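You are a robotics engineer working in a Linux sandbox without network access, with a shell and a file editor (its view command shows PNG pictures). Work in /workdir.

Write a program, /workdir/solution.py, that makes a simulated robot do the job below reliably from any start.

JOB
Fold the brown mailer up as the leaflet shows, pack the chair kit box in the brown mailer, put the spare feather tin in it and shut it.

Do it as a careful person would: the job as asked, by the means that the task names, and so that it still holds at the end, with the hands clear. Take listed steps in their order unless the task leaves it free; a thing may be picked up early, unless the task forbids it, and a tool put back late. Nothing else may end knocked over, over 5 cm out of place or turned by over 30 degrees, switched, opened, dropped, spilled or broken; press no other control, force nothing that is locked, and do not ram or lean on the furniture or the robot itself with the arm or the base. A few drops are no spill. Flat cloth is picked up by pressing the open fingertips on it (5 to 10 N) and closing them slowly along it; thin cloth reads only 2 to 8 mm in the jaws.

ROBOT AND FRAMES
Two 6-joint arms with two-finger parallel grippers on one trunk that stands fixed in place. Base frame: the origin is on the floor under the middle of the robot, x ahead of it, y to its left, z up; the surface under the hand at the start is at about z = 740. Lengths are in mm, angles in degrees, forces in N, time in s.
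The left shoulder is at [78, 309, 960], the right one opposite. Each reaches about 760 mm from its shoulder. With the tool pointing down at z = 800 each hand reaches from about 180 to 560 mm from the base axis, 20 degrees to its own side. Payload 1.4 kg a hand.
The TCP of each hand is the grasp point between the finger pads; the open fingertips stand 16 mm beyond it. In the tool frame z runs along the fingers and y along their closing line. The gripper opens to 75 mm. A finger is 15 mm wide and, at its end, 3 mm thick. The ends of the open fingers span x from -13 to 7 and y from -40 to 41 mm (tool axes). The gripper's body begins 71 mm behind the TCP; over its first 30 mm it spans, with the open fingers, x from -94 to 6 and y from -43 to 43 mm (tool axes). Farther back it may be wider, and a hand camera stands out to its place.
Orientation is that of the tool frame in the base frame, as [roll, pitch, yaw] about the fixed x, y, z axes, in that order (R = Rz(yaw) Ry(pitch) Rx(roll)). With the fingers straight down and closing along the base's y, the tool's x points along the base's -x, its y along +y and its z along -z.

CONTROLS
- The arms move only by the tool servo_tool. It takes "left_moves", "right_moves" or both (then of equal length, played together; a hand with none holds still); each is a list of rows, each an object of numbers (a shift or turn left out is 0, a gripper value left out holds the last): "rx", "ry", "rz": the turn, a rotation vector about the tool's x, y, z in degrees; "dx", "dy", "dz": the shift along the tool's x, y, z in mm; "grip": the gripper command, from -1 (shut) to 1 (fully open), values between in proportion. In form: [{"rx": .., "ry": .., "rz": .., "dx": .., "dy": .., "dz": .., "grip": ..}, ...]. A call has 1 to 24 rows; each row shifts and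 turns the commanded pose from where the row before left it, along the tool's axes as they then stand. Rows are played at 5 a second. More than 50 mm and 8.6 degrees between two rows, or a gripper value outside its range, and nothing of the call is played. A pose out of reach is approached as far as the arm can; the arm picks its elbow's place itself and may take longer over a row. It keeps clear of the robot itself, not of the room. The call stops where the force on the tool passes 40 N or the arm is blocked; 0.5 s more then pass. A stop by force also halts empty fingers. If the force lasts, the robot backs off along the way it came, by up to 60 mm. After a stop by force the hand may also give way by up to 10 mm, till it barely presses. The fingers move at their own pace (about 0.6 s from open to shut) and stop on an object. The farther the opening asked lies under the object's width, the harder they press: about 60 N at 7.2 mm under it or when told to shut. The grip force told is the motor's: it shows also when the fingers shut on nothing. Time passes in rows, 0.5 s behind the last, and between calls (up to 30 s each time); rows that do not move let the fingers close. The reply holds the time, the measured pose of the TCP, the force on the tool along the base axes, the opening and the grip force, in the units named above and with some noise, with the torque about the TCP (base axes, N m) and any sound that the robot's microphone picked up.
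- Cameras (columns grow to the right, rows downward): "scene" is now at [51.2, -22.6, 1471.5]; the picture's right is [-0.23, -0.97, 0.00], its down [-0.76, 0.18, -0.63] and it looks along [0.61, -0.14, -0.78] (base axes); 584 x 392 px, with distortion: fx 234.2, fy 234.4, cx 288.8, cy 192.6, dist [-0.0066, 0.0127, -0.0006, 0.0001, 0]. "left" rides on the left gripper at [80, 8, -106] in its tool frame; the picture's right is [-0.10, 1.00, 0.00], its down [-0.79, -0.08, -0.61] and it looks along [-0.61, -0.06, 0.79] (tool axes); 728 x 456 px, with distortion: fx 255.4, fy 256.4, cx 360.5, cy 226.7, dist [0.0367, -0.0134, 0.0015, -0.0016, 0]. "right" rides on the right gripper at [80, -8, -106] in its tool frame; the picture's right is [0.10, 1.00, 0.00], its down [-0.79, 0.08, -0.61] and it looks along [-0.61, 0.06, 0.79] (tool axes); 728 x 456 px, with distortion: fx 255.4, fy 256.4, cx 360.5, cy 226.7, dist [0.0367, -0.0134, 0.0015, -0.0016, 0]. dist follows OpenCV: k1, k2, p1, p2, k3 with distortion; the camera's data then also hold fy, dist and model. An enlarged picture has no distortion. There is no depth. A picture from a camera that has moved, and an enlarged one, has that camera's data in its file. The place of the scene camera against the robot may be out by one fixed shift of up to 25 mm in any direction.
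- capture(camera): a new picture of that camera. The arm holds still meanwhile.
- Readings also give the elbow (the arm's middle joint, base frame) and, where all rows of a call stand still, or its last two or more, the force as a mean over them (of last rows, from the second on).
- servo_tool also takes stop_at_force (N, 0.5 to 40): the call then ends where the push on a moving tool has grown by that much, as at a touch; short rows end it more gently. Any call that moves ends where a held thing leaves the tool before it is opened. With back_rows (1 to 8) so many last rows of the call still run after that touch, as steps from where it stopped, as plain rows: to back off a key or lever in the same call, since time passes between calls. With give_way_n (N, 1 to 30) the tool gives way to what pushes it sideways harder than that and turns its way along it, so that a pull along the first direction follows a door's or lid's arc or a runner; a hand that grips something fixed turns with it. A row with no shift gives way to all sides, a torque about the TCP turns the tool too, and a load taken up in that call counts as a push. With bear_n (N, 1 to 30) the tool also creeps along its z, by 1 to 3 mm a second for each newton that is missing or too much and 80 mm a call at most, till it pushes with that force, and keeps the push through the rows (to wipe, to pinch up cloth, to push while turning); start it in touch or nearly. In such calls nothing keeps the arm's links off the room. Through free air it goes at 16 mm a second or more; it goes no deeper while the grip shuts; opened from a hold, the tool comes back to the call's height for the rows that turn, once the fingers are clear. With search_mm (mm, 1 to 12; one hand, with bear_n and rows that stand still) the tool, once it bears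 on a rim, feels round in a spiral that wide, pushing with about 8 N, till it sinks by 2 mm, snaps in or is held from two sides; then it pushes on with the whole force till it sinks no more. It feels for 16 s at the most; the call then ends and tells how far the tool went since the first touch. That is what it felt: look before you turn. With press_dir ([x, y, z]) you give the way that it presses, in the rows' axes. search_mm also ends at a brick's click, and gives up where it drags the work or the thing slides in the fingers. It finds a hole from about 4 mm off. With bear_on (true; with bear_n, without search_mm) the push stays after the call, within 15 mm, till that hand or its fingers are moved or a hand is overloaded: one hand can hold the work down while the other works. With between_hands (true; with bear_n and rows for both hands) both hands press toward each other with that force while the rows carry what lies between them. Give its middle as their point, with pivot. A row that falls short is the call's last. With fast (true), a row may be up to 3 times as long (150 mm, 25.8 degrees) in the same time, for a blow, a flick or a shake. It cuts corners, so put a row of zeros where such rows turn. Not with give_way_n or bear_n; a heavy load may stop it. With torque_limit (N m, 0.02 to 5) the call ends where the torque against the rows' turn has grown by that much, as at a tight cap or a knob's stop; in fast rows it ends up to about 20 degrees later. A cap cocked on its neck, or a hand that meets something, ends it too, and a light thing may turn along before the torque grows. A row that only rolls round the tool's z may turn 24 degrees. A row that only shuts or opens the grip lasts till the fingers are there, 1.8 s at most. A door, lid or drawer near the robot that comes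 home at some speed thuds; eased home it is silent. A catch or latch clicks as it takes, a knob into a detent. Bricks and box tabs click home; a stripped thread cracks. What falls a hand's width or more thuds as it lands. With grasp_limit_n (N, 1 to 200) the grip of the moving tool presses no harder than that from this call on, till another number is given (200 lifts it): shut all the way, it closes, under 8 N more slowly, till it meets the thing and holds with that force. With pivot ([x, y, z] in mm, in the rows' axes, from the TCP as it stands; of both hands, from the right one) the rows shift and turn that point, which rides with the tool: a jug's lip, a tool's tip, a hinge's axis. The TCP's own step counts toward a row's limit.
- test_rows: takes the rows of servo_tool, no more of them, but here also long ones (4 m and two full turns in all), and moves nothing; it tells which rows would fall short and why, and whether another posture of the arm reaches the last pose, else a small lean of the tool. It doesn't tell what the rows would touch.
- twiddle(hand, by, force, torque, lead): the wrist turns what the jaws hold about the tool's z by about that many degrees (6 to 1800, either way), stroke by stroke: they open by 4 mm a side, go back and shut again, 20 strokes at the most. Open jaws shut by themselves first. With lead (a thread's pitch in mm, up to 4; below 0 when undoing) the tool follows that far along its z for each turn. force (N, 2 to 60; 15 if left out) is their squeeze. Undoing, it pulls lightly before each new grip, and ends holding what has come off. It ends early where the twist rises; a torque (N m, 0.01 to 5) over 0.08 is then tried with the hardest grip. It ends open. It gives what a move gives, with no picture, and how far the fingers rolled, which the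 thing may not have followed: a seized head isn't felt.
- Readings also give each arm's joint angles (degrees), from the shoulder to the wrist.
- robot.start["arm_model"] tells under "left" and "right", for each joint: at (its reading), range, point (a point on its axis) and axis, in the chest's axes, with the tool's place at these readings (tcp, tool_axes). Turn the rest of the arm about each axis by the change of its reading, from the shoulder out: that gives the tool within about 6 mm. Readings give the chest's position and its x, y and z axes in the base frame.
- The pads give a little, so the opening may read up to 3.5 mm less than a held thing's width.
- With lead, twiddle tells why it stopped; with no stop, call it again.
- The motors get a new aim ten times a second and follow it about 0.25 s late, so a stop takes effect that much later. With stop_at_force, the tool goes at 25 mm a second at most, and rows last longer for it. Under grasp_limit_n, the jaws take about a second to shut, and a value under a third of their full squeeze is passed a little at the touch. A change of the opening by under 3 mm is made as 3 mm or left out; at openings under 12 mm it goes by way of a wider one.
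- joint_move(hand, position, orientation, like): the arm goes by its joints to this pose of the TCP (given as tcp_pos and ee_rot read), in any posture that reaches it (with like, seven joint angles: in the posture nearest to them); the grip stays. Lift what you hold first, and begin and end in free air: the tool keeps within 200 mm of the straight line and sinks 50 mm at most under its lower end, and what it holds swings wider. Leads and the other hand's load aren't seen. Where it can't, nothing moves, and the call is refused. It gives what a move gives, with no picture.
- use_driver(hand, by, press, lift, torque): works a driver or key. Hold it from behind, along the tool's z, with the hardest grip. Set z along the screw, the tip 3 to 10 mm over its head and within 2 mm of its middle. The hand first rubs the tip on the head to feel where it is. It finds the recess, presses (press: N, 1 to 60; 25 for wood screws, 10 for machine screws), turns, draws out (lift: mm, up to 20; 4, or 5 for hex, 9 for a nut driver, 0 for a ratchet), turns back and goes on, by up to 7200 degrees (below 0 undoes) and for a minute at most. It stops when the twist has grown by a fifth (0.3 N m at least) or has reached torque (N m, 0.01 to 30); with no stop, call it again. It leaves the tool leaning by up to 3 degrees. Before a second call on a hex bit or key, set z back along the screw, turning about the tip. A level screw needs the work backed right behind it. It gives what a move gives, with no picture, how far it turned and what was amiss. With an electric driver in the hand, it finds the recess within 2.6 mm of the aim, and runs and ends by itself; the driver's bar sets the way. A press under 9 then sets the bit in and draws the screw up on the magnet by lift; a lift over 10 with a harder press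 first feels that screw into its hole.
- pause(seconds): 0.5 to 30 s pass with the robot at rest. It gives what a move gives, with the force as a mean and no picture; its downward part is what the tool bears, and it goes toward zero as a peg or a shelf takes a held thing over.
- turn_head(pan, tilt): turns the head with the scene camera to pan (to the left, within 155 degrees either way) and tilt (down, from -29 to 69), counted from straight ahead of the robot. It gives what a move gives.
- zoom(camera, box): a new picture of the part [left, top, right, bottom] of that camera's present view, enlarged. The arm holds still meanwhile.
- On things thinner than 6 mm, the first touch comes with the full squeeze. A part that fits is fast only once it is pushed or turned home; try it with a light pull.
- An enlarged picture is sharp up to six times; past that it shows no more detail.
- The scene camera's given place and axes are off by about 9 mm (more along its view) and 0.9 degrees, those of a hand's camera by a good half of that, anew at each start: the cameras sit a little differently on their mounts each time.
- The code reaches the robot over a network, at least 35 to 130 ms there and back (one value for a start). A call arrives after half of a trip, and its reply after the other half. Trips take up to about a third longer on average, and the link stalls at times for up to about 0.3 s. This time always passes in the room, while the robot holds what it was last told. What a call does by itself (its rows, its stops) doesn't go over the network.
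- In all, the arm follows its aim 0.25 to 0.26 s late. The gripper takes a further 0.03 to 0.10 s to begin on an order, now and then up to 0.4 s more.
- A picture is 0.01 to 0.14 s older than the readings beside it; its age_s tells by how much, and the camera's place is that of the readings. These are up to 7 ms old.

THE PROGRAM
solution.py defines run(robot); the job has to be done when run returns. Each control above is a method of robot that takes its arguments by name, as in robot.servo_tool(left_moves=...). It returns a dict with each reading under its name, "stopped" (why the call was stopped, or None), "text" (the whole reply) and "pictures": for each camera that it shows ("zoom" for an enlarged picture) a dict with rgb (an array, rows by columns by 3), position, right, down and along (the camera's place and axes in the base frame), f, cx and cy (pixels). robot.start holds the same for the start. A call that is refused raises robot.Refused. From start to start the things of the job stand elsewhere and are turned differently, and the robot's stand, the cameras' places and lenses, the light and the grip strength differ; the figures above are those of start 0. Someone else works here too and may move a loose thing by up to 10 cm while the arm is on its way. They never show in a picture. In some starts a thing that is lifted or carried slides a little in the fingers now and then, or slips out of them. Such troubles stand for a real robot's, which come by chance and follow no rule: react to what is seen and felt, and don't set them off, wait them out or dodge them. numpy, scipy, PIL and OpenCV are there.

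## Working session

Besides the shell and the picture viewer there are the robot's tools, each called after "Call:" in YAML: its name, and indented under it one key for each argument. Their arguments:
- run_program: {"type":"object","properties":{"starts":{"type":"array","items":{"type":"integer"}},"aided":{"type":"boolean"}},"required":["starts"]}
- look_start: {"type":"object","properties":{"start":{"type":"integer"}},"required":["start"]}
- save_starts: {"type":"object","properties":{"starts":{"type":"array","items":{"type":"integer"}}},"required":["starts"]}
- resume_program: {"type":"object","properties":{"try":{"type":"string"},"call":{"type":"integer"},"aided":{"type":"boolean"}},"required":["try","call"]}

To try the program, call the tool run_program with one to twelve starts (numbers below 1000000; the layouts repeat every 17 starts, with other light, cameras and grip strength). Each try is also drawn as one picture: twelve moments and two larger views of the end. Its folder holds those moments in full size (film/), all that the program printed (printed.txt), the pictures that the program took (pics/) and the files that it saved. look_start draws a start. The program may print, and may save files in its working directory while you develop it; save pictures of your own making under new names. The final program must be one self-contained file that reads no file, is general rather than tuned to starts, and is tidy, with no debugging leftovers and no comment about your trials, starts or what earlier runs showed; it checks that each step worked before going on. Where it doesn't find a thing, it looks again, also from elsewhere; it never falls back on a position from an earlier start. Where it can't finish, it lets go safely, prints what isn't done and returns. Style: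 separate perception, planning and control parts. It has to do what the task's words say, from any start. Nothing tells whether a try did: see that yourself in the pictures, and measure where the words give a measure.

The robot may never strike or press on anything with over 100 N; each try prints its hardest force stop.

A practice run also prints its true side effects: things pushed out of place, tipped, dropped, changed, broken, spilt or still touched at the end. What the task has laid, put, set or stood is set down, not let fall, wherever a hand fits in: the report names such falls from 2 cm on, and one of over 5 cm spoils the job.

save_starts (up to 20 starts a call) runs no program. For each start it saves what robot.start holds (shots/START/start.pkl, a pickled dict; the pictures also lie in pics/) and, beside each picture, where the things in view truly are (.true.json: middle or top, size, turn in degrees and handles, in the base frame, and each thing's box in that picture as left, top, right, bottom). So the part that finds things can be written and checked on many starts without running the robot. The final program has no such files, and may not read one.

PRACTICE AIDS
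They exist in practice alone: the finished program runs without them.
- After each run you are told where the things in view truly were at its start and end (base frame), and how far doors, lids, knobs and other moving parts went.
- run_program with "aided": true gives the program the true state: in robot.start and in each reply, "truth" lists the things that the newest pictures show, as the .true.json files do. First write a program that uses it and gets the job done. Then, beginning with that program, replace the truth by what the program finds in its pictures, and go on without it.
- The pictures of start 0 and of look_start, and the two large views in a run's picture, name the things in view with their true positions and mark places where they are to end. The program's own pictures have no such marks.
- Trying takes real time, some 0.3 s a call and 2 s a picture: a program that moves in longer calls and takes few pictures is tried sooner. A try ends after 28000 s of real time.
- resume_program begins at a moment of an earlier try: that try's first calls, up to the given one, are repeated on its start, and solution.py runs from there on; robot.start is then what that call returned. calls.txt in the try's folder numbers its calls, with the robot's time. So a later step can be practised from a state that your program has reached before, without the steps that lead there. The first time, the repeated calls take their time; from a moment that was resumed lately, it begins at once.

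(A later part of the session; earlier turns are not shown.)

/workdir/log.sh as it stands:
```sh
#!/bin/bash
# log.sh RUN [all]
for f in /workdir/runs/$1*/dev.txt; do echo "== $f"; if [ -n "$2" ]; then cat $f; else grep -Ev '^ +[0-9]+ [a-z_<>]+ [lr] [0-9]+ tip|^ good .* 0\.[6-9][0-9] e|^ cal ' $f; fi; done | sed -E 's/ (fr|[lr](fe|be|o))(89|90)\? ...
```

View /workdir/work/m1.png

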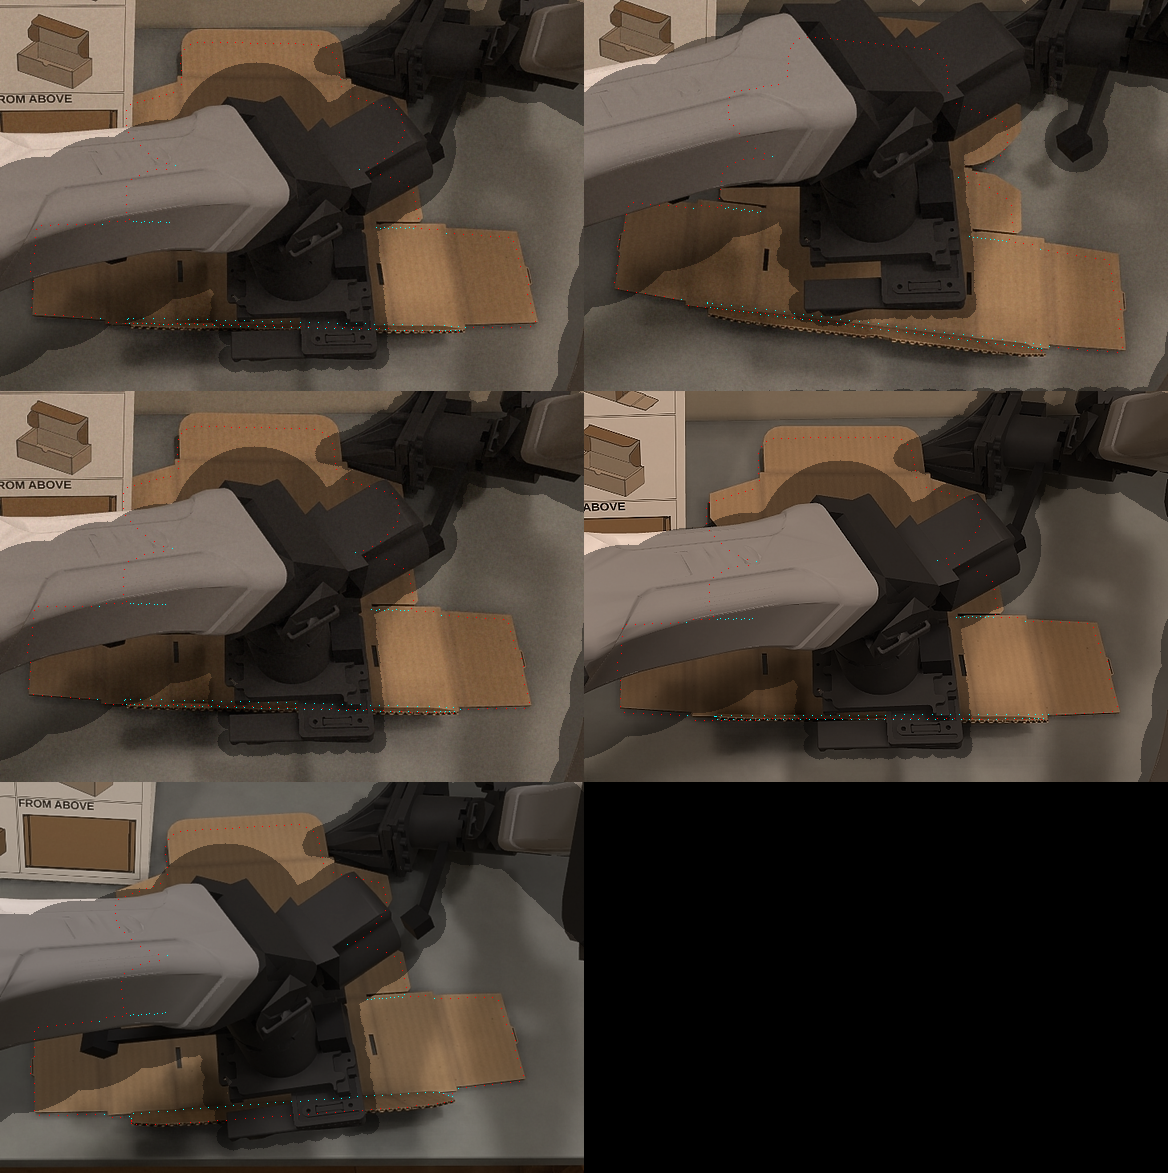

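```bash
cd /workdir; ls; wc -l src/*; cat build.sh; cat brief.sh; cat s.sh
```

```text
brief.sh
build.sh
log.sh
pics
runs
s.sh
shots
solution.py
src
start0
work
   413 src/a_model.py
   361 src/b_see.py
   112 src/b_zeyes.py
   370 src/c_keys.py
   273 src/c_plan.py
   333 src/d_move.py
   258 src/e_job.py
   137 src/z_dev.py
  2257 total
#!/bin/bash
# usage: build.sh            -> final;   build.sh "dict(until=3)" -> dev
cd /workdir
python - "$1" <<'P'
import glob,sys
s='\n\n\n'.join(open(f).read().strip('\n') for f in sorted(glob.glob('src/[a-e]_*.py')))+'\n'
if sys.argv[1]: s+=open('src/z_dev.py').read()+'\n'+(sys.argv[1] if 'CFG' in sys.argv[1] else 'CFG = '+sys.argv[1])+'\n'
open('solution.py','w').write(s);compile(s,'solution.py','exec')
P
#!/bin/bash
# brief.sh RUN : steps, troubles, stops
for f in /workdir/runs/$1*/dev.txt; do echo "== $f"; python - $f <<'P'
import sys,re
out=[];last=''
for l in open(sys.argv[1]):
    l=l.strip()
    if l.startswith('STEP'): w=l.split();out.append('[%s@%s]'%(w[1],w[w.index('call')+1]))
    elif l.startswith('look'):
        last=l;e=re.search(r'e\[(.*?)\]',l);bad=[m for m in re.findall(r'([a-z]+)(-?\d+)\((-?\d+)\)',l) if abs(int(m[1])-int(m[2]))>9]
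        fit=max(float(x.split(':')[0]) for x in l.split()[2].split('/')) if ':' in l.split()[2] else 0
        if bad or fit<.36 or e and max(abs(float(x)) for x in e.group(1).split())>3.5: out.append('{%s %.2f %s %s}'%(l.split()[1],fit,e.group(0) if e else '',' '.join('%s%s(%s)'%m for m in bad)))
    elif l.startswith('TROUBLE'): out.append('\n  '+re.sub(r'\(the readings.*one','',l)[:230]+'\n ')
    elif l.startswith('>>'): out.append('click' if 'click' in l else 'slip@'+l.split()[1] if 'left the tool' in l else '' if 'stopped' in l or 'reach' in l else l[:80])
    elif l.startswith('set_aside'): out.append('aside-'+l.split()[-1])
    elif l.startswith('carry'): out.append('C')
    elif l.startswith(('END','GAVE','survey','Trace','File')) or 'Error' in l: out.append('\n'+re.sub(r'array|\(|\)|\'','',l)[:170]+'\n')
print(re.sub(r'\n\s*\n','\n',' '.join(out)).strip())
P
done
s () 
{ 
    ./log.sh $1 all | awk -v a=$2 -v b=$3 '{n=0; for(i=1;i<=NF;i++) if($i ~ /^[0-9]+$/){n=$i+0;break}} ($1=="STEP"){n=$(NF-3)+0} n>=a && n<=b'
}
```

```bash
cd /workdir; cat src/d_move.py
```

```text
# ======================================================================================
# Control
# ======================================================================================

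Aim = namedtuple('Aim', 'p R opening')


def row_between(a, b):
    values = np.r_[a.R.T @ (b.p - a.p), rvec(a.R.T @ b.R), np.clip(b.opening / 37.5 - 1, -1, 1)]
    return dict(zip(('dx', 'dy', 'dz', 'rx', 'ry', 'rz', 'grip'), values.tolist()))


def straight(a, b, step, degrees):
    n = steps_needed(a, b, step, degrees)
    return [Aim(*between(a, b, k / n), a.opening + (b.opening - a.opening) * k / n) for k in range(1, n + 1)]


class Rig:
    """Turns keys into rows. Rows are relative, so it keeps what each hand was last told."""

    def __init__(self, robot):
        self.robot, self.reading, self.clicks = robot, robot.start, 0
        self.calibrations = {hand: Calibration(hand) for hand in SIDE}
        self.aims = {hand: Aim(*self.pose(hand), self.width(hand)) for hand in SIDE}

    def pose(self, hand):
        return vec(*self.reading[hand + '_tcp_pos']), Rotation.from_euler('xyz', self.reading[hand + '_ee_rot'], degrees=True).as_matrix()

    def width(self, hand):
        return self.reading[hand + '_width']

    def posture(self, hand):
        return self.calibrations[hand].posture(solve(hand, self.pose(hand)))

    def shape(self, hand):
        return arm_shape(hand, self.posture(hand), self.width(hand), True)

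    def in_sight(self):
        """Points and radii that cover what the scene camera sees of the robot."""
        upper_arms = [(np.linspace(*self.posture(hand).joints[1:3], 9), np.full(9, 40)) for hand in SIDE]
        return [*map(self.shape, SIDE), *upper_arms, (apply(self.calibrations['right'].base, PLATE), np.full(len(PLATE), 8))]

    def note(self, reply):
        self.reading = reply
        self.clicks += bool(re.search(r'heard.*click', reply['text']))
        return reply['text']

    def pause(self, seconds):
        self.note(self.robot.pause(seconds=seconds))

    def play(self, hand, aims, pinching=False, **options):
        """Plays the aims; card that slips out of a mere pinch is no reason to give up."""
        slips = 0
        while aims:
            batch, aims = aims[:24], aims[24:]
            rows = [row_between(a, b) for a, b in zip([self.aims[hand]] + batch, batch)]
            text = self.note(self.robot.servo_tool(**{hand + '_moves': rows}, **options))
            self.aims[hand] = batch[-1]
            if self.reading['stopped']:
                holding, row = self.aims[OTHER[hand]], re.search(r'stopped in row (\d+)', text)
                self.aims = {h: Aim(*self.pose(h), min(self.aims[h].opening, self.width(h)) if h == hand else holding.opening) for h in SIDE}
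                if not (pinching and row and 'left the tool' in text and slips < 4):
                    raise Trouble(f'the {hand} hand was stopped: {self.reading["stopped"]}')
                self.play(OTHER[hand], straight(self.aims[OTHER[hand]], holding, 10, 5))
                slips, rest = slips + 1, batch[int(row.group(1)) - 1:] + aims
                aims = straight(self.aims[hand]._replace(opening=rest[0].opening), rest[0], 9, 5) + rest[1:]
            elif 'out of reach' in text:
                self.aims[hand] = Aim(*self.pose(hand), batch[-1].opening)
                raise Trouble(f'the {hand} hand fell short')

    def move(self, hand, keys, step=12, degrees=5, **options):
        """Through keys that are given in the world."""
        aims = [self.aims[hand]]
        for key in spread(list(keys), step, degrees):
            q = np.clip(joint_aim(self.calibrations[hand], key)[1], *JOINT_RANGE.T)
            aim = Aim(*forward(hand, q)[:2], asked_opening(key))
            aims += straight(aims[-1], aim, 1.4 * step, 1.4 * degrees)
        self.play(hand, aims[1:], **options)

    def grip(self, hand, openings, **options):
        self.play(hand, [self.aims[hand]._replace(opening=opening) for opening in openings], **options)
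        return self.width(hand)

    def travel(self, hand, route, opening):
        """Along straight lines in joint space, through free air, where the hand has to end up as it is told."""
        for goal in route:
            start = solve(hand, self.aims[hand][:2])
            p, R = forward(hand, np.linspace(start, goal, 51))[:2]
            pace = max(norm(np.diff(p, axis=0)).max() / 46, norm(rvec(tr(R[:-1]) @ R[1:])).max() / 8.2)
            p, R = forward(hand, np.linspace(start, goal, int(50 * pace) + 2)[1:])[:2]
            self.play(hand, [Aim(*pose, opening) for pose in zip(p, R)])
        aim = self.aims[hand]
        if steps_needed(self.pose(hand), aim, 8, 2.5) > 1:
            self.aims[hand] = Aim(*self.pose(hand), opening)
            self.play(hand, straight(self.aims[hand], aim, 20, 5))

    def stow(self, hand):
        """From the start, before anything is known of the room: towards the shoulder, then out of the camera's view."""
        (p, R), centre = self.pose(hand), shoulder(hand)
        out = (p - centre) * [1, 1, 0]
        near = centre + out * min(1, 270 / norm(out)) + (max(p[2], 990) - centre[2]) * Z
        self.travel(hand, [solve(hand, (near, R)), PARKED[hand]], 75)

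    def back_off(self, hand):
        """Out of whatever touch the hand is in: the load off, the fingers a little wider, and back the way they point."""
        p, R = self.pose(hand)
        width = self.width(hand)
        opening = min(75, width + 22) if width > 1 else 0
        aims = straight(self.aims[hand], Aim(p, R, self.aims[hand].opening), 12, 5) + [Aim(p, R, opening)] * 4
        self.play(hand, aims + straight(aims[-1], Aim(p - 60 * R[:, 2] + 15 * Z, R, opening), 15, 5), pinching=True)


Hold = namedtuple('Hold', 'clamp spot angles')


class Hands:
    """What all steps need: ways through free air, a hold on the mailer, and putting it and the goods where they suit."""

    def __init__(self, rig, eyes):
        self.rig, self.eyes = rig, eyes
        self.planner = Planner(rig.calibrations, eyes.room)
        self.random = np.random.default_rng(0)
        self.hold = None

    def move(self, hand, keys, *pace, **options):
        """Through keys of the mailer's frame."""
        self.rig.move(hand, [placed(key, self.eyes.spot) for key in keys], *pace, **options)

    def move_hold(self, keys, *pace):
        self.rig.move(self.hold.clamp.hand, [placed(key, self.hold.spot) for key in keys], *pace)

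    def space(self, hand, but=None):
        goods = [name for name in self.eyes.room.goods if name != but]
        return Space(self.planner, hand, self.eyes.spot, self.eyes.angles, self.rig.shape(OTHER[hand]), goods)

    def go(self, hand, q, opening):
        start = solve(hand, self.rig.aims[hand][:2])
        self.rig.travel(hand, self.space(hand).route(start, q, max(opening, self.rig.width(hand)), self.random), opening)

    def go_to(self, hand, key):
        self.go(hand, joint_aim(self.rig.calibrations[hand], placed(key, self.eyes.spot))[0], key.width)

    def approach(self, hand, key):
        """Goes to a key; a mailer that no hand holds is then checked to be still in its place."""
        spot = self.eyes.spot
        self.go_to(hand, key)
        if not self.hold:
            self.eyes.look()
            if apart(spot, self.eyes.spot) > 14:
                raise Trouble('the mailer has moved')

    def parked(self, hand):
        return np.abs(solve(hand, self.rig.aims[hand][:2]) - PARKED[hand]).max() < 4

    def park(self, *hands):
        for hand in hands:
            if not self.parked(hand):
                self.go(hand, PARKED[hand], self.rig.aims[hand].opening)

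    def calibrate(self, hand):
        spot, sightings = self.eyes.spot, []
        for q in self.planner.viewpoints(hand, self.eyes.mounts[hand], spot, self.random):
            if len(sightings) < SIGHTINGS:
                self.go(hand, q, 75)
                with suppress(Trouble):
                    sightings.append(self.eyes.sighting(hand))
        self.park(hand)
        self.eyes.look()
        if apart(spot, self.eyes.spot) > 6 or len(sightings) < SIGHTINGS - 3:
            raise Trouble('the blank has moved, or was seen too seldom')
        calibration, misfit = fit_calibration(hand, sightings)
        if np.median(misfit) > 2:
            raise Trouble('the sightings disagree')
        self.rig.calibrations[hand] = calibration

    # ------------------------------------------------------------ holding and moving the mailer

    def let_go(self):
        if self.hold:
            above, astride = clamp_entry(self.hold.clamp, self.hold.angles)
            self.move_hold([self.hold.clamp.key, astride, above], 14)
            if not any(is_locked(self.eyes.angles, s) for s in (1, -1)):
                self.eyes.angles['front'] = self.hold.angles['front']
            self.hold = None

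    def stand_clear(self):
        """Both hands away from the table, and a new look at all that is on it."""
        if not all(map(self.parked, SIDE)):
            self.let_go()
            self.park(*SIDE)
            self.eyes.look(springy(self.eyes.angles, 10))
            self.eyes.look_at_goods(list(self.eyes.room.goods))

    def take(self, clamp):
        if self.hold and self.hold.clamp == clamp:
            return
        self.stand_clear()
        above, astride = clamp_entry(clamp, self.eyes.angles)
        self.approach(clamp.hand, above)
        self.hold = Hold(clamp, self.eyes.spot, dict(self.eyes.angles))
        self.move(clamp.hand, [above, astride, clamp.key], 14, grasp_limit_n=40)
        if not 1 < self.rig.grip(clamp.hand, [clamp.key.width + 13] * 4 + [0] * 4) < clamp.key.width + 5:
            raise Trouble('the fingers missed the wall')
        self.move_hold([pinned(clamp.key)], 5)
        if clamp.wall == 'front':
            self.eyes.angles['front'] = 90
        self.eyes.look()

    def carry(self, end):
        """Takes the held mailer to a spot, just off the table."""
        key, start = self.hold.clamp.key, self.hold.spot
        goal = start + end - self.eyes.spot
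        way = [placed(shifted(key, 10 * Z), spot) for spot in np.linspace(start, goal, int(apart(start, goal) / 20) + 2)]
        self.rig.move(self.hold.clamp.hand, [placed(key, start)] + way + [placed(k, goal) for k in (key, pinned(key))], 20, 4)
        self.hold, self.eyes.spot = self.hold._replace(spot=goal), end
        self.eyes.look({name: reach for name, reach in springy(self.eyes.angles, 6).items() if name != 'front'})

    def prepare(self, stage):
        """Puts the mailer where the stage has room, the goods out of its way, and the holding hand in its place."""
        planner, best, carried = self.planner, self.planner.best_spot(stage), 0
        for _ in range(9):
            spot, shape, held = self.eyes.spot, self.eyes.angles, self.hold and self.hold.clamp
            clamp, end = None, spot
            if not planner.will_do(stage, spot, best, carried):
                locked = [side_clamp('right')] if is_locked(shape, -1) else []
                clamp, end = planner.carries([c for c in (held, stage.clamp) if c] + locked + FRONT_CLAMPS, shape, spot, best)[0]
            goods = planner.in_the_way(lambda names: planner.margin(stage, best if clamp else spot, names))
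            if clamp:
                goods += planner.in_the_way(lambda names: planner.leg_margin(clamp.hand, [clamp.key], shape, spot, end, names))
            if goods:
                self.set_aside(goods[0])
            elif clamp:
                self.take(clamp)
                self.park(OTHER[clamp.hand])
                self.carry(end)
                carried += end is best
            elif held == stage.clamp:
                return
            elif stage.clamp:
                self.take(stage.clamp)
            else:
                self.stand_clear()
        raise Trouble('the mailer could not be put in place')

    def place_blank(self):
        """Slides the flat blank under two fingertips till a hand can get at its front wall; gives the stance for that."""
        planner = self.planner
        for _ in range(10):
            spot, shape = self.eyes.spot, self.eyes.angles
            stance, goal = planner.front_wall_place(spot)
            goods = planner.in_the_way(lambda names: planner.margin(front_wall_stage(stance), goal, names))
            distance = norm(goal - spot)
            if distance > 0:
                way = (goal - spot) / distance
                end = spot + way * min(1.2 * distance + 8, 110)
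                hand, key = planner.drag(shape, spot, end)
                goods += planner.in_the_way(lambda names: planner.leg_margin(hand, [key], shape, spot, end, names))
            if goods:
                self.set_aside(goods[0])
            elif distance == 0:
                self.park(OTHER[stance.hand])
                return stance
            else:
                self.park(OTHER[hand])
                self.approach(hand, shifted(key, 30 * Z))
                pull = [placed(key, at)._replace(force=key.force + 3 * way) for at in (self.eyes.spot, end)]
                lift = [placed(k, end) for k in (key, shifted(key, 3 * Z), shifted(key, 60 * Z))]
                self.rig.move(hand, [placed(k, self.eyes.spot) for k in touch_down(key)] + pull + lift, 9)
                self.eyes.spot = spot + 0.7 * (end - spot)
                self.eyes.look(reach=40)
        raise Trouble('the blank could not be slid into place')

    # ------------------------------------------------------------ the goods

    def way_out(self):
        """Up from the mailer's floor to where the open hand is in front of the tuck flap's edge."""
        return rot(Z, self.eyes.spot[2]) @ (-20, 0, 85)

    def pick_up(self, name, ends):
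        """Grasps a good with the left hand; gives the keys that take it on to the best of these ends."""
        eyes = self.eyes
        point, yaw = eyes.good_place(name)
        opening, rise = (RELEASE + 2, self.way_out()) if name in eyes.packed else (75, 70 * Z)
        above, *keys = self.space('left', name).carry(name, point, yaw, opening, rise, ends)
        self.go('left', joint_aim(self.rig.calibrations['left'], opened(above, opening))[0], opening)
        seen = eyes.good_near(eyes.hand_view('left')[0], name, point, 14)
        turned = 0 if seen is None or name == 'tin' else wrap(seen[2] - yaw, 180)
        if seen is None or abs(turned) > 12:
            raise Trouble(f'the {name} is not where it was')
        grasp, lift = (tipped(key, rot(Z, turned), point, (seen - point) * [1, 1, 0]) for key in keys[:2])
        self.rig.move('left', [shifted(opened(grasp, opening), 35 * Z), opened(grasp, opening)], 14)
        eyes.packed.pop(name, None)
        eyes.room.goods[name] = seen
        if abs(self.rig.grip('left', [0] * 6, grasp_limit_n=GRIP_FORCE[name]) - SIZES[name][1] + 1) > 4:
            raise Trouble(f'the {name} is not in the fingers')
        return [lift] + keys[2:]

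    def transfer(self, name, ends):
        """Takes a good to the best of these ends, sets it down there and looks where it has come to lie."""
        *way, last = self.pick_up(name, ends)
        self.rig.move('left', way + [shifted(last, 18 * Z)], 20)
        self.rig.move('left', [last], 4)
        self.rig.grip('left', [RELEASE] * 3)
        self.rig.move('left', [shifted(opened(last, RELEASE), rise) for rise in (35 * Z, self.way_out())], 15)
        self.eyes.room.goods[name] = vec(*last.p[:2], np.degrees(np.arctan2(*last.R[1::-1, 0])))
        self.stand_clear()

    def set_aside(self, name):
        """The kit box needs the most room, so it goes first if it has to go at all."""
        self.stand_clear()
        if 'kit' in self.planner.in_the_way(partial(self.planner.margin, STAGES['inner', 1], WORK_SPOT)):
            name = 'kit'
        self.transfer(name, [([point + 30 * Z, point - 2 * Z], None) for point in self.planner.parking_places(name)])

    def recover(self):
        """Frees both hands, the working one first, and looks at everything anew."""
        holder = self.hold and self.hold.clamp.hand
        for hand in sorted(SIDE, key=lambda hand: hand == holder):
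            with suppress(Trouble):
                if hand == holder:
                    self.let_go()
                elif not self.parked(hand):
                    self.rig.back_off(hand)
        if self.hold:
            self.hold = None
            self.rig.back_off(holder)
        with suppress(Trouble):
            self.eyes.look(springy(self.eyes.angles, 60))
        self.park(*SIDE)
        self.eyes.look(springy(self.eyes.angles, 60))
        self.eyes.look_at_goods(list(self.eyes.room.goods))
```

```bash
cd /workdir; cat src/e_job.py; cat src/z_dev.py
```

```text
# ======================================================================================
# The job
# ======================================================================================

# A step's done is asked strictly while it has tries left, and leniently after that.
Step = namedtuple('Step', 'title action done tries')


class Job:
    def __init__(self, robot):
        self.rig = Rig(robot)
        self.eyes = Eyes(robot, self.rig)
        self.hands, self.laid, self.tries = None, set(), Counter()

    def angle(self, name):
        return self.eyes.angles.get(name, 0)

    def is_shut(self, lenient=False):
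        return self.angle('back') + self.angle('lid') > 172 - 4 * lenient

    def is_packed(self, name, lenient):
        packed = self.eyes.packed
        return name in packed and (lenient or name in self.laid and abs(packed[name][1] - slot_for(name, packed)[1]) < 4)

    def steps(self):
        def hinge(title, action, name, angle, tries, overtaken=self.is_shut):
            return Step(title, action, lambda lenient: self.angle(name) >= angle - 6 * lenient or overtaken(), tries)
        steps = [Step(f'calibrate the {hand} hand', lambda hand=hand: self.hands.calibrate(hand),
                      lambda lenient, hand=hand: self.rig.calibrations[hand].fitted, 3) for hand in SIDE]
        steps += [hinge('fold the front wall up', self.fold_front_wall, 'front', 58, 12, lambda: self.angle('back') > 20),
                  hinge('fold the back wall up', self.fold_back_wall, 'back', 78, 5, lambda: self.angle(('front ear', -1)) > 40)]
        for side in ('right', 'left'):
            s = SIDE[side]
            steps += [hinge(f'fold the {side} {ear} in', partial(self.fold_ear, (ear, s)), (ear, s), 72, 5) for ear in ('front ear', 'back ear')]
            steps += [Step(f'lock the {side} wall', partial(self.fold_side, s), lambda lenient, s=s: is_locked(self.eyes.angles, s), 5)]
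        steps += [hinge('crease the tuck flap', self.fold_tuck, 'tuck', 52, 4)]
        steps += [Step(f'pack the {name}', partial(self.pack, name), partial(self.is_packed, name), 5) for name in ('kit', 'tin')]
        steps += [hinge(f'fold the {side} wing in', partial(self.fold_wing, s), ('wing', s), 90, 4) for side, s in SIDE.items()]
        return steps + [Step('shut the lid', self.shut_lid, self.is_shut, 4)]

    def todo(self):
        return [step for step in self.steps() if not step.done(self.tries[step.title] >= step.tries)]

    def attempt(self, step):
        self.tries[step.title] += 1
        try:
            step.action()
        except Trouble as trouble:
            print(f'Trouble in the step "{step.title}": {trouble}')
            self.hands.recover()

    def work(self):
        """Always takes on the first step that is not, or no longer, done."""
        while (todo := self.todo()) and self.tries[todo[0].title] < todo[0].tries:
            self.attempt(todo[0])

    def survey(self):
        for hand in SIDE:
            self.rig.stow(hand)
        for pan, tilt in ((0, 60), (-8, 55), (8, 64), (-25, 55), (20, 50)):
            with suppress(Trouble):
                self.eyes.survey(pan, tilt)
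                self.hands = Hands(self.rig, self.eyes)
                return
        raise Trouble('the mailer, the leaflet, the kit box and the tin were not all found')

    # ------------------------------------------------------------ the walls

    def fold_front_wall(self):
        stance = self.hands.place_blank()
        before = self.angle('front')
        bend = self.crack_front_wall(stance) if before < 10 else self.roll_front_wall(stance)
        self.eyes.look({'front': 22}, [{'front': 0.55 * bend}, {'front': before}])

    def crack_front_wall(self, stance):
        hand, stand = stance.hand, crack_stand(stance)
        self.hands.approach(hand, shifted(stand, 40 * Z))
        for lean, seconds in ((22, 0.5), (LEAN, 3)):
            self.hands.move(hand, touch_down(stand), 7)
            self.rig.grip(hand, WALL + np.repeat([1.8, -1.4, -4.6], 2), grasp_limit_n=28)
            keys = crack_keys(stance, self.rig.grip(hand, [0] * 2, grasp_limit_n=10), lean)
            self.hands.move(hand, keys, 8, 3, pinching=True)
            self.rig.pause(seconds)
            self.rig.grip(hand, [stand.width] * 2)
            self.hands.move(hand, [shifted(stand, 8 * Z)])
        self.hands.move(hand, [shifted(stand, 70 * Z)], 25)
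        return LEAN + 4

    def roll_front_wall(self, stance):
        hand, (stand, stroke) = stance.hand, fold_keys(stance, self.angle('front'))
        self.hands.approach(hand, shifted(stand, 70 * Z))
        self.hands.move(hand, touch_down(stand) + stroke, 8, 4.5, pinching=True, grasp_limit_n=10)
        self.rig.pause(4)
        free = opened(stroke[-1], 75)
        self.hands.move(hand, [stroke[-1], free._replace(force=-6 * Z), shifted(free, 3 * Z), shifted(free, 55 * Z),
                               shifted(opened(stand, 75), 85 * Z)], 18, pinching=True)
        return stroke[-1].card['front']

    def press_on(self, key):
        self.hands.go_to('left', shifted(key, 45 * Z))
        self.hands.move('left', touch_down(key), 9)

    def lift_off(self, key):
        self.hands.move('left', [shifted(key, -3 * Z), shifted(key, 5 * Z), shifted(key, 85 * Z)], 16)

    def lever_under_lid(self):
        """The left hand tilts the blank by its front wall, so that the right one can get under the lid and raise it."""
        hands, entry = self.hands, rod_entry()
        hands.approach('right', entry[0])
        hands.move_hold([LIFT_CLAMP.key, LIFTED], 14, 4)
        hands.move('right', entry, 15)
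        hands.move_hold([shifted(LIFT_CLAMP.key, vec(-3, 0, 3))], 12, 4)
        hands.let_go()
        self.eyes.look({'back': 10, 'front': 15}, [{'back': 4}], 20)
        self.press_on(BASE_HOLD)
        hands.move('right', [rod_key(*row) for row in ROD[:5]] + [rod_at(91)], 16)
        self.rig.pause(4)
        hands.move('right', [rod_at(angle) for angle in (80, 65, 50, 30)], 20)
        self.lift_off(BASE_HOLD)
        self.eyes.look({'back': 12, 'front': 10}, [{'back': 44}, {'back': 0}], 30)
        if self.angle('back') < 20:
            raise Trouble('the finger missed the lid')

    def fold_back_wall(self):
        hands = self.hands
        hands.prepare(STAGES['back'])
        if self.angle('back') < 25:
            self.lever_under_lid()
        else:
            hands.let_go()
            behind = rod_at(max(self.angle('back') - 15, 20))
            hands.approach('right', drawn_back(behind, 90))
            hands.move('right', [behind], 15)
        self.press_on(FLAP_HOLD)
        hands.move('right', [rod_key(*row) for row in ROD if row[0] > self.angle('back')], 14)
        hands.move('right', overbend_keys(), 8)
        self.rig.pause(7)
        hands.move('right', overbend_keys(((160, 66, 0), (140, 85, 0))) + [rod_at(angle) for angle in (120, 108, 95, 80, 72)]
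                   + [drawn_back(rod_at(72), 90)], 22)
        self.lift_off(FLAP_HOLD)
        self.eyes.angles.update({'back': 88, ('back ear', 1): -25, ('back ear', -1): -25})
        hands.park('left', 'right')
        self.eyes.look(springy(self.eyes.angles, 18), [{'front': 60}, {'front': 30}, {'back': 55}], 20)

    def fold_ear(self, name):
        hands, hand = self.hands, STAGES[name].hand
        hands.prepare(STAGES[name])
        stroke = ear_keys(name, self.eyes.angles)
        hands.approach(hand, drawn_back(stroke[0], 30))
        hands.move(hand, stroke, 10)
        self.rig.pause(5)
        back = [eased(key) for key in ear_keys(name, {**self.eyes.angles, name: 50})[-2:0:-1]]
        hands.move(hand, back + [drawn_back(back[-1], 70)], 15)
        self.eyes.angles[name] = 86
        hands.park(hand)
        self.eyes.look({name: 25}, [{}, {name: 45}, {name: 0}])

    def set_back_wall_upright(self):
        keys = upright_keys(self.angle('back'))
        self.hands.approach('right', drawn_back(keys[0], 30))
        self.hands.move('right', keys, 6)
        self.rig.pause(1)
        self.hands.move('right', [eased(keys[1]), keys[0], drawn_back(keys[0], 50)])
        self.eyes.look()

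    def fold_side(self, s):
        hands, stage = self.hands, STAGES['inner', s]
        hand, entry, (reach, rolled, off) = stage.hand, flap_entry(s), lock_keys(s)
        hands.prepare(stage)
        if s < 0 and self.angle('back') < 87:
            self.set_back_wall_upright()
        hands.approach(hand, entry[0])
        hands.move_hold([flap_lift(stage.clamp, s)], 5, 1)
        hands.move(hand, entry, 9)
        hands.move_hold([stage.clamp.key, pinned(stage.clamp.key)], 4)
        self.eyes.look({('outer', s): 8})
        hands.move(hand, roll_keys(s), 9, pinching=True, grasp_limit_n=15)
        hands.move(hand, reach, 4, pinching=True, grasp_limit_n=60)
        self.rig.grip(hand, [0] * 3, pinching=True, grasp_limit_n=22)
        hands.move(hand, rolled, 8, 2, pinching=True)
        hands.move(hand, [off, drawn_back(off, 70)], 12, 4, pinching=True)
        hands.park(hand)
        parts = [(part, s) for part in ('outer', 'top', 'inner')]
        self.eyes.look({('wing', s): 20, **dict.fromkeys(parts, 12)}, [locked_side(s), dict.fromkeys(parts, 52), {}])
        if is_locked(self.eyes.angles, s):
            self.eyes.angles.update(locked_side(s))

    # ------------------------------------------------------------ the goods and the lid

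    def fold_tuck(self):
        hands = self.hands
        hands.prepare(STAGES['tuck'])
        astride = opened(tuck_key(self.eyes.angles), 40)
        hands.approach('left', drawn_back(astride, 60))
        hands.move('left', [astride], 15)
        if self.rig.grip('left', [0] * 5, grasp_limit_n=30) < 1:
            raise Trouble('the fingers missed the tuck flap')
        hands.move('left', [key for key in tuck_keys() if key.card['tuck'] > self.angle('tuck')])
        self.rig.pause(4)
        back = tuck_keys(((-52, 110), (-35, 80)))
        hands.move('left', back)
        self.rig.grip('left', [45] * 3)
        hands.move('left', [drawn_back(opened(back[-1], 45), 70)], 20)
        self.eyes.look({'lid': 15, 'tuck': 22}, [{'lid': -24, 'tuck': 72}])

    def pack(self, name):
        hands, eyes = self.hands, self.eyes
        self.laid.discard(name)
        hands.prepare(STAGES['pack'])
        hands.stand_clear()
        ways = packing_ways(slot_for(name, eyes.packed), name in eyes.packed)
        try:
            hands.transfer(name, [(apply(on_table(eyes.spot), way), eyes.spot[2] - 90) for way in ways])
            self.laid.add(name)
        except NoWay:
            if name not in eyes.packed:
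                hands.set_aside(name)

    def fold_wing(self, s):
        hands, name = self.hands, ('wing', s)
        hand = STAGES[name].hand
        hands.prepare(STAGES[name])
        stroke = wing_keys(s, self.eyes.angles)
        hands.approach(hand, shifted(stroke[0], s * 38 * Y))
        hands.move(hand, stroke, 10)
        self.rig.pause(4)
        back = [eased(key) for key in wing_keys(s, {**self.eyes.angles, name: 70})[-2:0:-1]]
        hands.move(hand, back + [shifted(drawn_back(back[-1], 60), s * 20 * Y)], 15)
        self.eyes.look({name: 20, 'lid': 12, 'tuck': 10}, [{name: 100}, {}])

    def shut_lid(self):
        hands = self.hands
        hands.prepare(STAGES['lid'])
        stroke = shut_keys(self.eyes.angles)
        hands.approach('left', shifted(stroke[0], 35 * Z))
        hands.move('left', stroke, 7, 4, pinching=True, grasp_limit_n=15)
        self.rig.pause(4)
        hands.move('left', [shifted(stroke[-1], 5 * Z), shifted(stroke[-1], 70 * Z)], 10)
        self.eyes.angles.update({'lid': 91, 'tuck': 88, ('wing', 1): 90, ('wing', -1): 90})
        hands.park('left')
        self.eyes.look({'lid': 15}, [{}, {'lid': 55}, {'lid': 20}])


def run(robot):
    job = Job(robot)
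    try:
        job.survey()
        job.work()
    except (Trouble, robot.Refused) as trouble:
        print('Giving up:', trouble)
    if job.hands:
        with suppress(Trouble, robot.Refused):
            job.hands.let_go()
            job.hands.park(*SIDE)
    todo = job.todo()
    print('Not done: ' + '; '.join(step.title for step in todo) if todo else 'The mailer is folded, packed and shut.')


# ---------------------------------------------------------------- DEV TAIL
import pickle, time, glob, os, traceback
np.set_printoptions(precision=1, suppress=True, linewidth=190)
DEV = dict(n=0, truth=None, G=None, states={}, log=[], t0=time.time())
def pname(n):
    w=n.replace('brown mailer','').split();s={'left':1,'right':-1}.get(w[0]);r=' '.join(w[1:] if s else w)
    r={'front wall':'front','back wall':'back','tuck flap':'tuck','outer wall':'outer','wall top':'top','inner wall':'inner','lid wing':'wing'}.get(r,r)
    return (r,s) if s else r
def short(n): return n[:2] if isinstance(n,str) else 'rl'[n[1]>0]+''.join(w[0] for w in n[0].split())
def tidy(s): return re.sub(r'\[ ','[',re.sub(r'\.(?=[ \]])','',re.sub(' +',' ',s)))
LOG=open('dev.txt','w')
def say(*a):
    LOG.write(tidy(' '.join(map(str,a)))+'\n');LOG.flush()
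class Spy:
    def __init__(s,robot): s.r=robot;s.start=robot.start;s.Refused=robot.Refused
    def __getattr__(s,name):
        def call(**k):
            DEV['n']+=1;r=getattr(s.r,name)(**k)
            if r.get('truth'):
                DEV['truth']=r['truth']
                for t in r['truth']:
                    if 'brown' not in t['name'] and 'centre' in t:
                        c=vec(*t['centre']);o=DEV.setdefault(t['name'],c)
                        if norm(c-o)>1.6 and not DEV.get('carrying'): say('   MOVED',DEV['n'],t['name'],o,c-o);DEV[t['name']]=c
            if 'time_s' in r: DEV['time']=r['time_s']
            if name=='servo_tool':
                for l in r['text'].split('\n'):
                    if re.search('stopped|heard|out of reach|refused',l): say('   >>',DEV['n'],l[:170])
            return r
        return call
def truth_spot(name='brown mailer'):
    t=[t for t in DEV['truth'] or [] if t['name']==name]
    if not t: return None
    s=vec(*t[0]['centre'][:2],t[0]['yaw']+90*(name=='brown mailer'))
    if DEV['G'] is None: return s
    return vec(*chain(DEV['G'],on_table(s))[0][:2],wrap(s[2]+rvec(DEV['G'][1])[2]))
def truth_angles(): return {pname(t['name']):t['now'] for t in DEV['truth'] or [] if 'now' in t}
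def report(eyes):
    T=truth_angles();s=truth_spot();o=[]
    for n in PANELS:
        b=eyes.angles.get(n,0)
        if abs(b)>2 or abs(T.get(n,0))>2: o.append('%s%.0f'%(short(n),b)+('(%.0f)'%T[n] if n in T and abs(T[n]-b)>2.5 else '?'*(bool(T) and n not in T)))
    return '%s%s %s'%(eyes.spot.round(),'' if s is None else ' e%s'%(eyes.spot-s),' '.join(o))
_track=track_mailer
def track_mailer(*a):
    t=_track(*a);DEV['fits'].append('%.2f:%.0f'%(t.fit,t.score))
    v=a[0].view;pickle.dump(dict(n=DEV['n'],picture=v.picture if DEV.get('last')!=DEV['n'] else None,pose=v.pose,arms=DEV['arms'] if DEV.get('last')!=DEV['n'] else None,args=a[1:],got=tuple(t),ts=truth_spot(),ta=truth_angles()),LOOKS);LOOKS.flush();DEV['last']=DEV['n']
    return t
LOOKS=open('looks.pkl','wb')
DEV['fits']=[]
_look=Eyes.look
def look(s,*a,**k):
    DEV['fits']=[];DEV['arms']=[tuple(np.float32(x) for x in a) for a in s.rig.in_sight()]
    try: _look(s,*a,**k)
    finally: say('  look',DEV['n'],'/'.join(DEV['fits']),report(s))
Eyes.look=look
_survey=Eyes.survey
def survey(s,*a):
    try: _survey(s,*a)
    except Trouble as e: say('survey',a,e);raise
    t=truth_spot()
    if t is not None: DEV['G']=chain(on_table(s.spot),inverse(on_table(t)))
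    say('survey',s.spot,'leaflet',s.room.leaflet,'table',s.room.table,s.room.goods)
Eyes.survey=survey
_good=spot_good
def spot_good(view,name,*a,**k):
    s,f=_good(view,name,*a,**k);t=truth_spot({'kit':'chair kit box','tin':'spare feather tin'}[name])
    say('   good',DEV['n'],name,s.round(),'%.2f'%f,'' if t is None else 'e%s'%vec(*(s-t)[:2],wrap(s[2]-t[2],180)*(name=='kit')));return s,f
_fit=fit_calibration
def fit_calibration(h,S):
    c,m=_fit(h,S);say('  cal',h,len(S),'misfit',m,'offsets',c.values[0],'base',c.values[4]);return c,m
_sight=Eyes.sighting
def sighting(s,h):
    try: return _sight(s,h)
    except Trouble as e: say('   sighting',DEV['n'],e);raise
Eyes.sighting=sighting
_play=Rig.play
def play(s,hand,aims,**k):
    try: _play(s,hand,aims,**k)
    finally:
        if DEV.get('eyes') is not None and DEV['eyes'].spot is not None:
            P=inverse(on_table(DEV['eyes'].spot));c=s.calibrations[hand];a=chain(P,c.posture(solve(hand,s.pose(hand)))[:2]);b=chain(P,c.posture(solve(hand,s.aims[hand][:2]))[:2])
            fr=[f for f in traceback.extract_stack() if f.name not in('play','move','grip','move_hold','travel','go','go_to')][-1]
            say('     .',DEV['n'],fr.name,hand[0],len(aims),'tip',(a[0]+a[1]@TIP).round(),'lead',(b[0]+b[1]@TIP-a[0]-a[1]@TIP).round(),'%.1f'%norm(rvec(a[1].T@b[1])),'F',(P[1]@s.reading[hand+'_force']).round(),'w',s.width(hand))
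Rig.play=play
for _n in ('take','carry','set_aside','recover'):
    def _wrap(f,n):
        def g(s,*a): say('  ',n,DEV['n'],*[tuple(x) if isinstance(x,tuple) else x for x in a]);return f(s,*a)
        return g
    setattr(Hands,_n,_wrap(getattr(Hands,_n),_n))
_transfer=Hands.transfer
def transfer(s,*a):
    DEV['carrying']=True
    try: _transfer(s,*a)
    finally: DEV['carrying']=False
Hands.transfer=transfer
def plain(job,index):
    e,h=job.eyes,job.hands
    return dict(index=index,cal={k:c.values if c.fitted else None for k,c in job.rig.calibrations.items()},aims={k:tuple(a) for k,a in job.rig.aims.items()},
      reading={k:v for k,v in job.rig.reading.items() if k not in('pictures','truth')},mounts=e.mounts,fix=e.fix,wide=(e.wide.picture,e.wide.pose),spot=e.spot,angles=dict(e.angles),
      room=(e.room.table,e.room.leaflet,dict(e.room.goods)),hold=h.hold and (tuple(h.hold.clamp),)+tuple(h.hold[1:]),packed=dict(e.packed),laid=set(job.laid),G=DEV['G'])
def restore(robot,S):
    job=Job.__new__(Job);real=robot.start;robot.start=dict(S['reading'],pictures={h:S['wide'][0] for h in SIDE});job.__init__(robot);e=job.eyes
    for k,v in S['cal'].items():
        if v is not None: job.rig.calibrations[k]=Calibration(k,v)
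    job.rig.aims={k:Aim(*a) for k,a in S['aims'].items()};e.mounts,e.fix,e.spot,e.angles=S['mounts'],S['fix'],S['spot'],S['angles']
    e.wide=View(*S['wide']).balance(TABLE_MIDDLE);e.room=Room(*S['room'][:2]);e.room.goods=S['room'][2];job.hands=Hands(job.rig,e)
    job.hands.hold=S['hold'] and Hold(Clamp(*S['hold'][0]),*S['hold'][1:]);e.packed=S['packed'];job.laid=S.get('laid',set());DEV['G']=S['G'];return job
def run(robot):
    robot=Spy(robot);index=0
    if CFG.get('resume'):
        name,call=CFG['resume'];S=pickle.load(open(glob.glob('/workdir/runs/%s*/states.pkl'%name)[0],'rb'))[call];DEV['n']=call;job=restore(robot,S);index=S['index']
    else:
        job=Job(robot);job.survey()
    DEV['eyes']=job.eyes;titles=[st.title for st in job.steps()];fails=0
    def save(i): DEV['states'][DEV['n']]=plain(job,i);pickle.dump(DEV['states'],open('states.pkl','wb'))
    def attempt(st):
        i=titles.index(st.title);save(i)
        if i>=CFG.get('until',99): raise SystemExit('until')
        def action():
            nonlocal fails
            say('STEP',i,st.title,'call',DEV['n'],'t=%s'%DEV.get('time'),'real %.0f'%(time.time()-DEV['t0']),job.eyes.packed or '');print(i,end=' ')
            try: st.action()
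            except Trouble as e:
                say('TROUBLE',DEV['n'],e,[f.name for f in traceback.extract_tb(e.__traceback__)][2:]);fails+=1
                if fails>CFG.get('fails',99): raise SystemExit('trouble %s'%e)
                raise
        Job.attempt(job,st._replace(action=action))
    job.attempt=attempt
    try:
        if CFG.get('test'): return CFG['test'](job)
        job.work();save(99);print('TODO' if job.todo() else 'DONE',[st.title for st in job.todo()[:1]])
    except (Trouble,SystemExit) as e: print('GAVE UP',e);say('GAVE UP',e)
    except Exception as e: say(traceback.format_exc()[-900:]);raise
    say('END',DEV['n'],DEV.get('time'),'real %.0f'%(time.time()-DEV['t0']),report(job.eyes))
```

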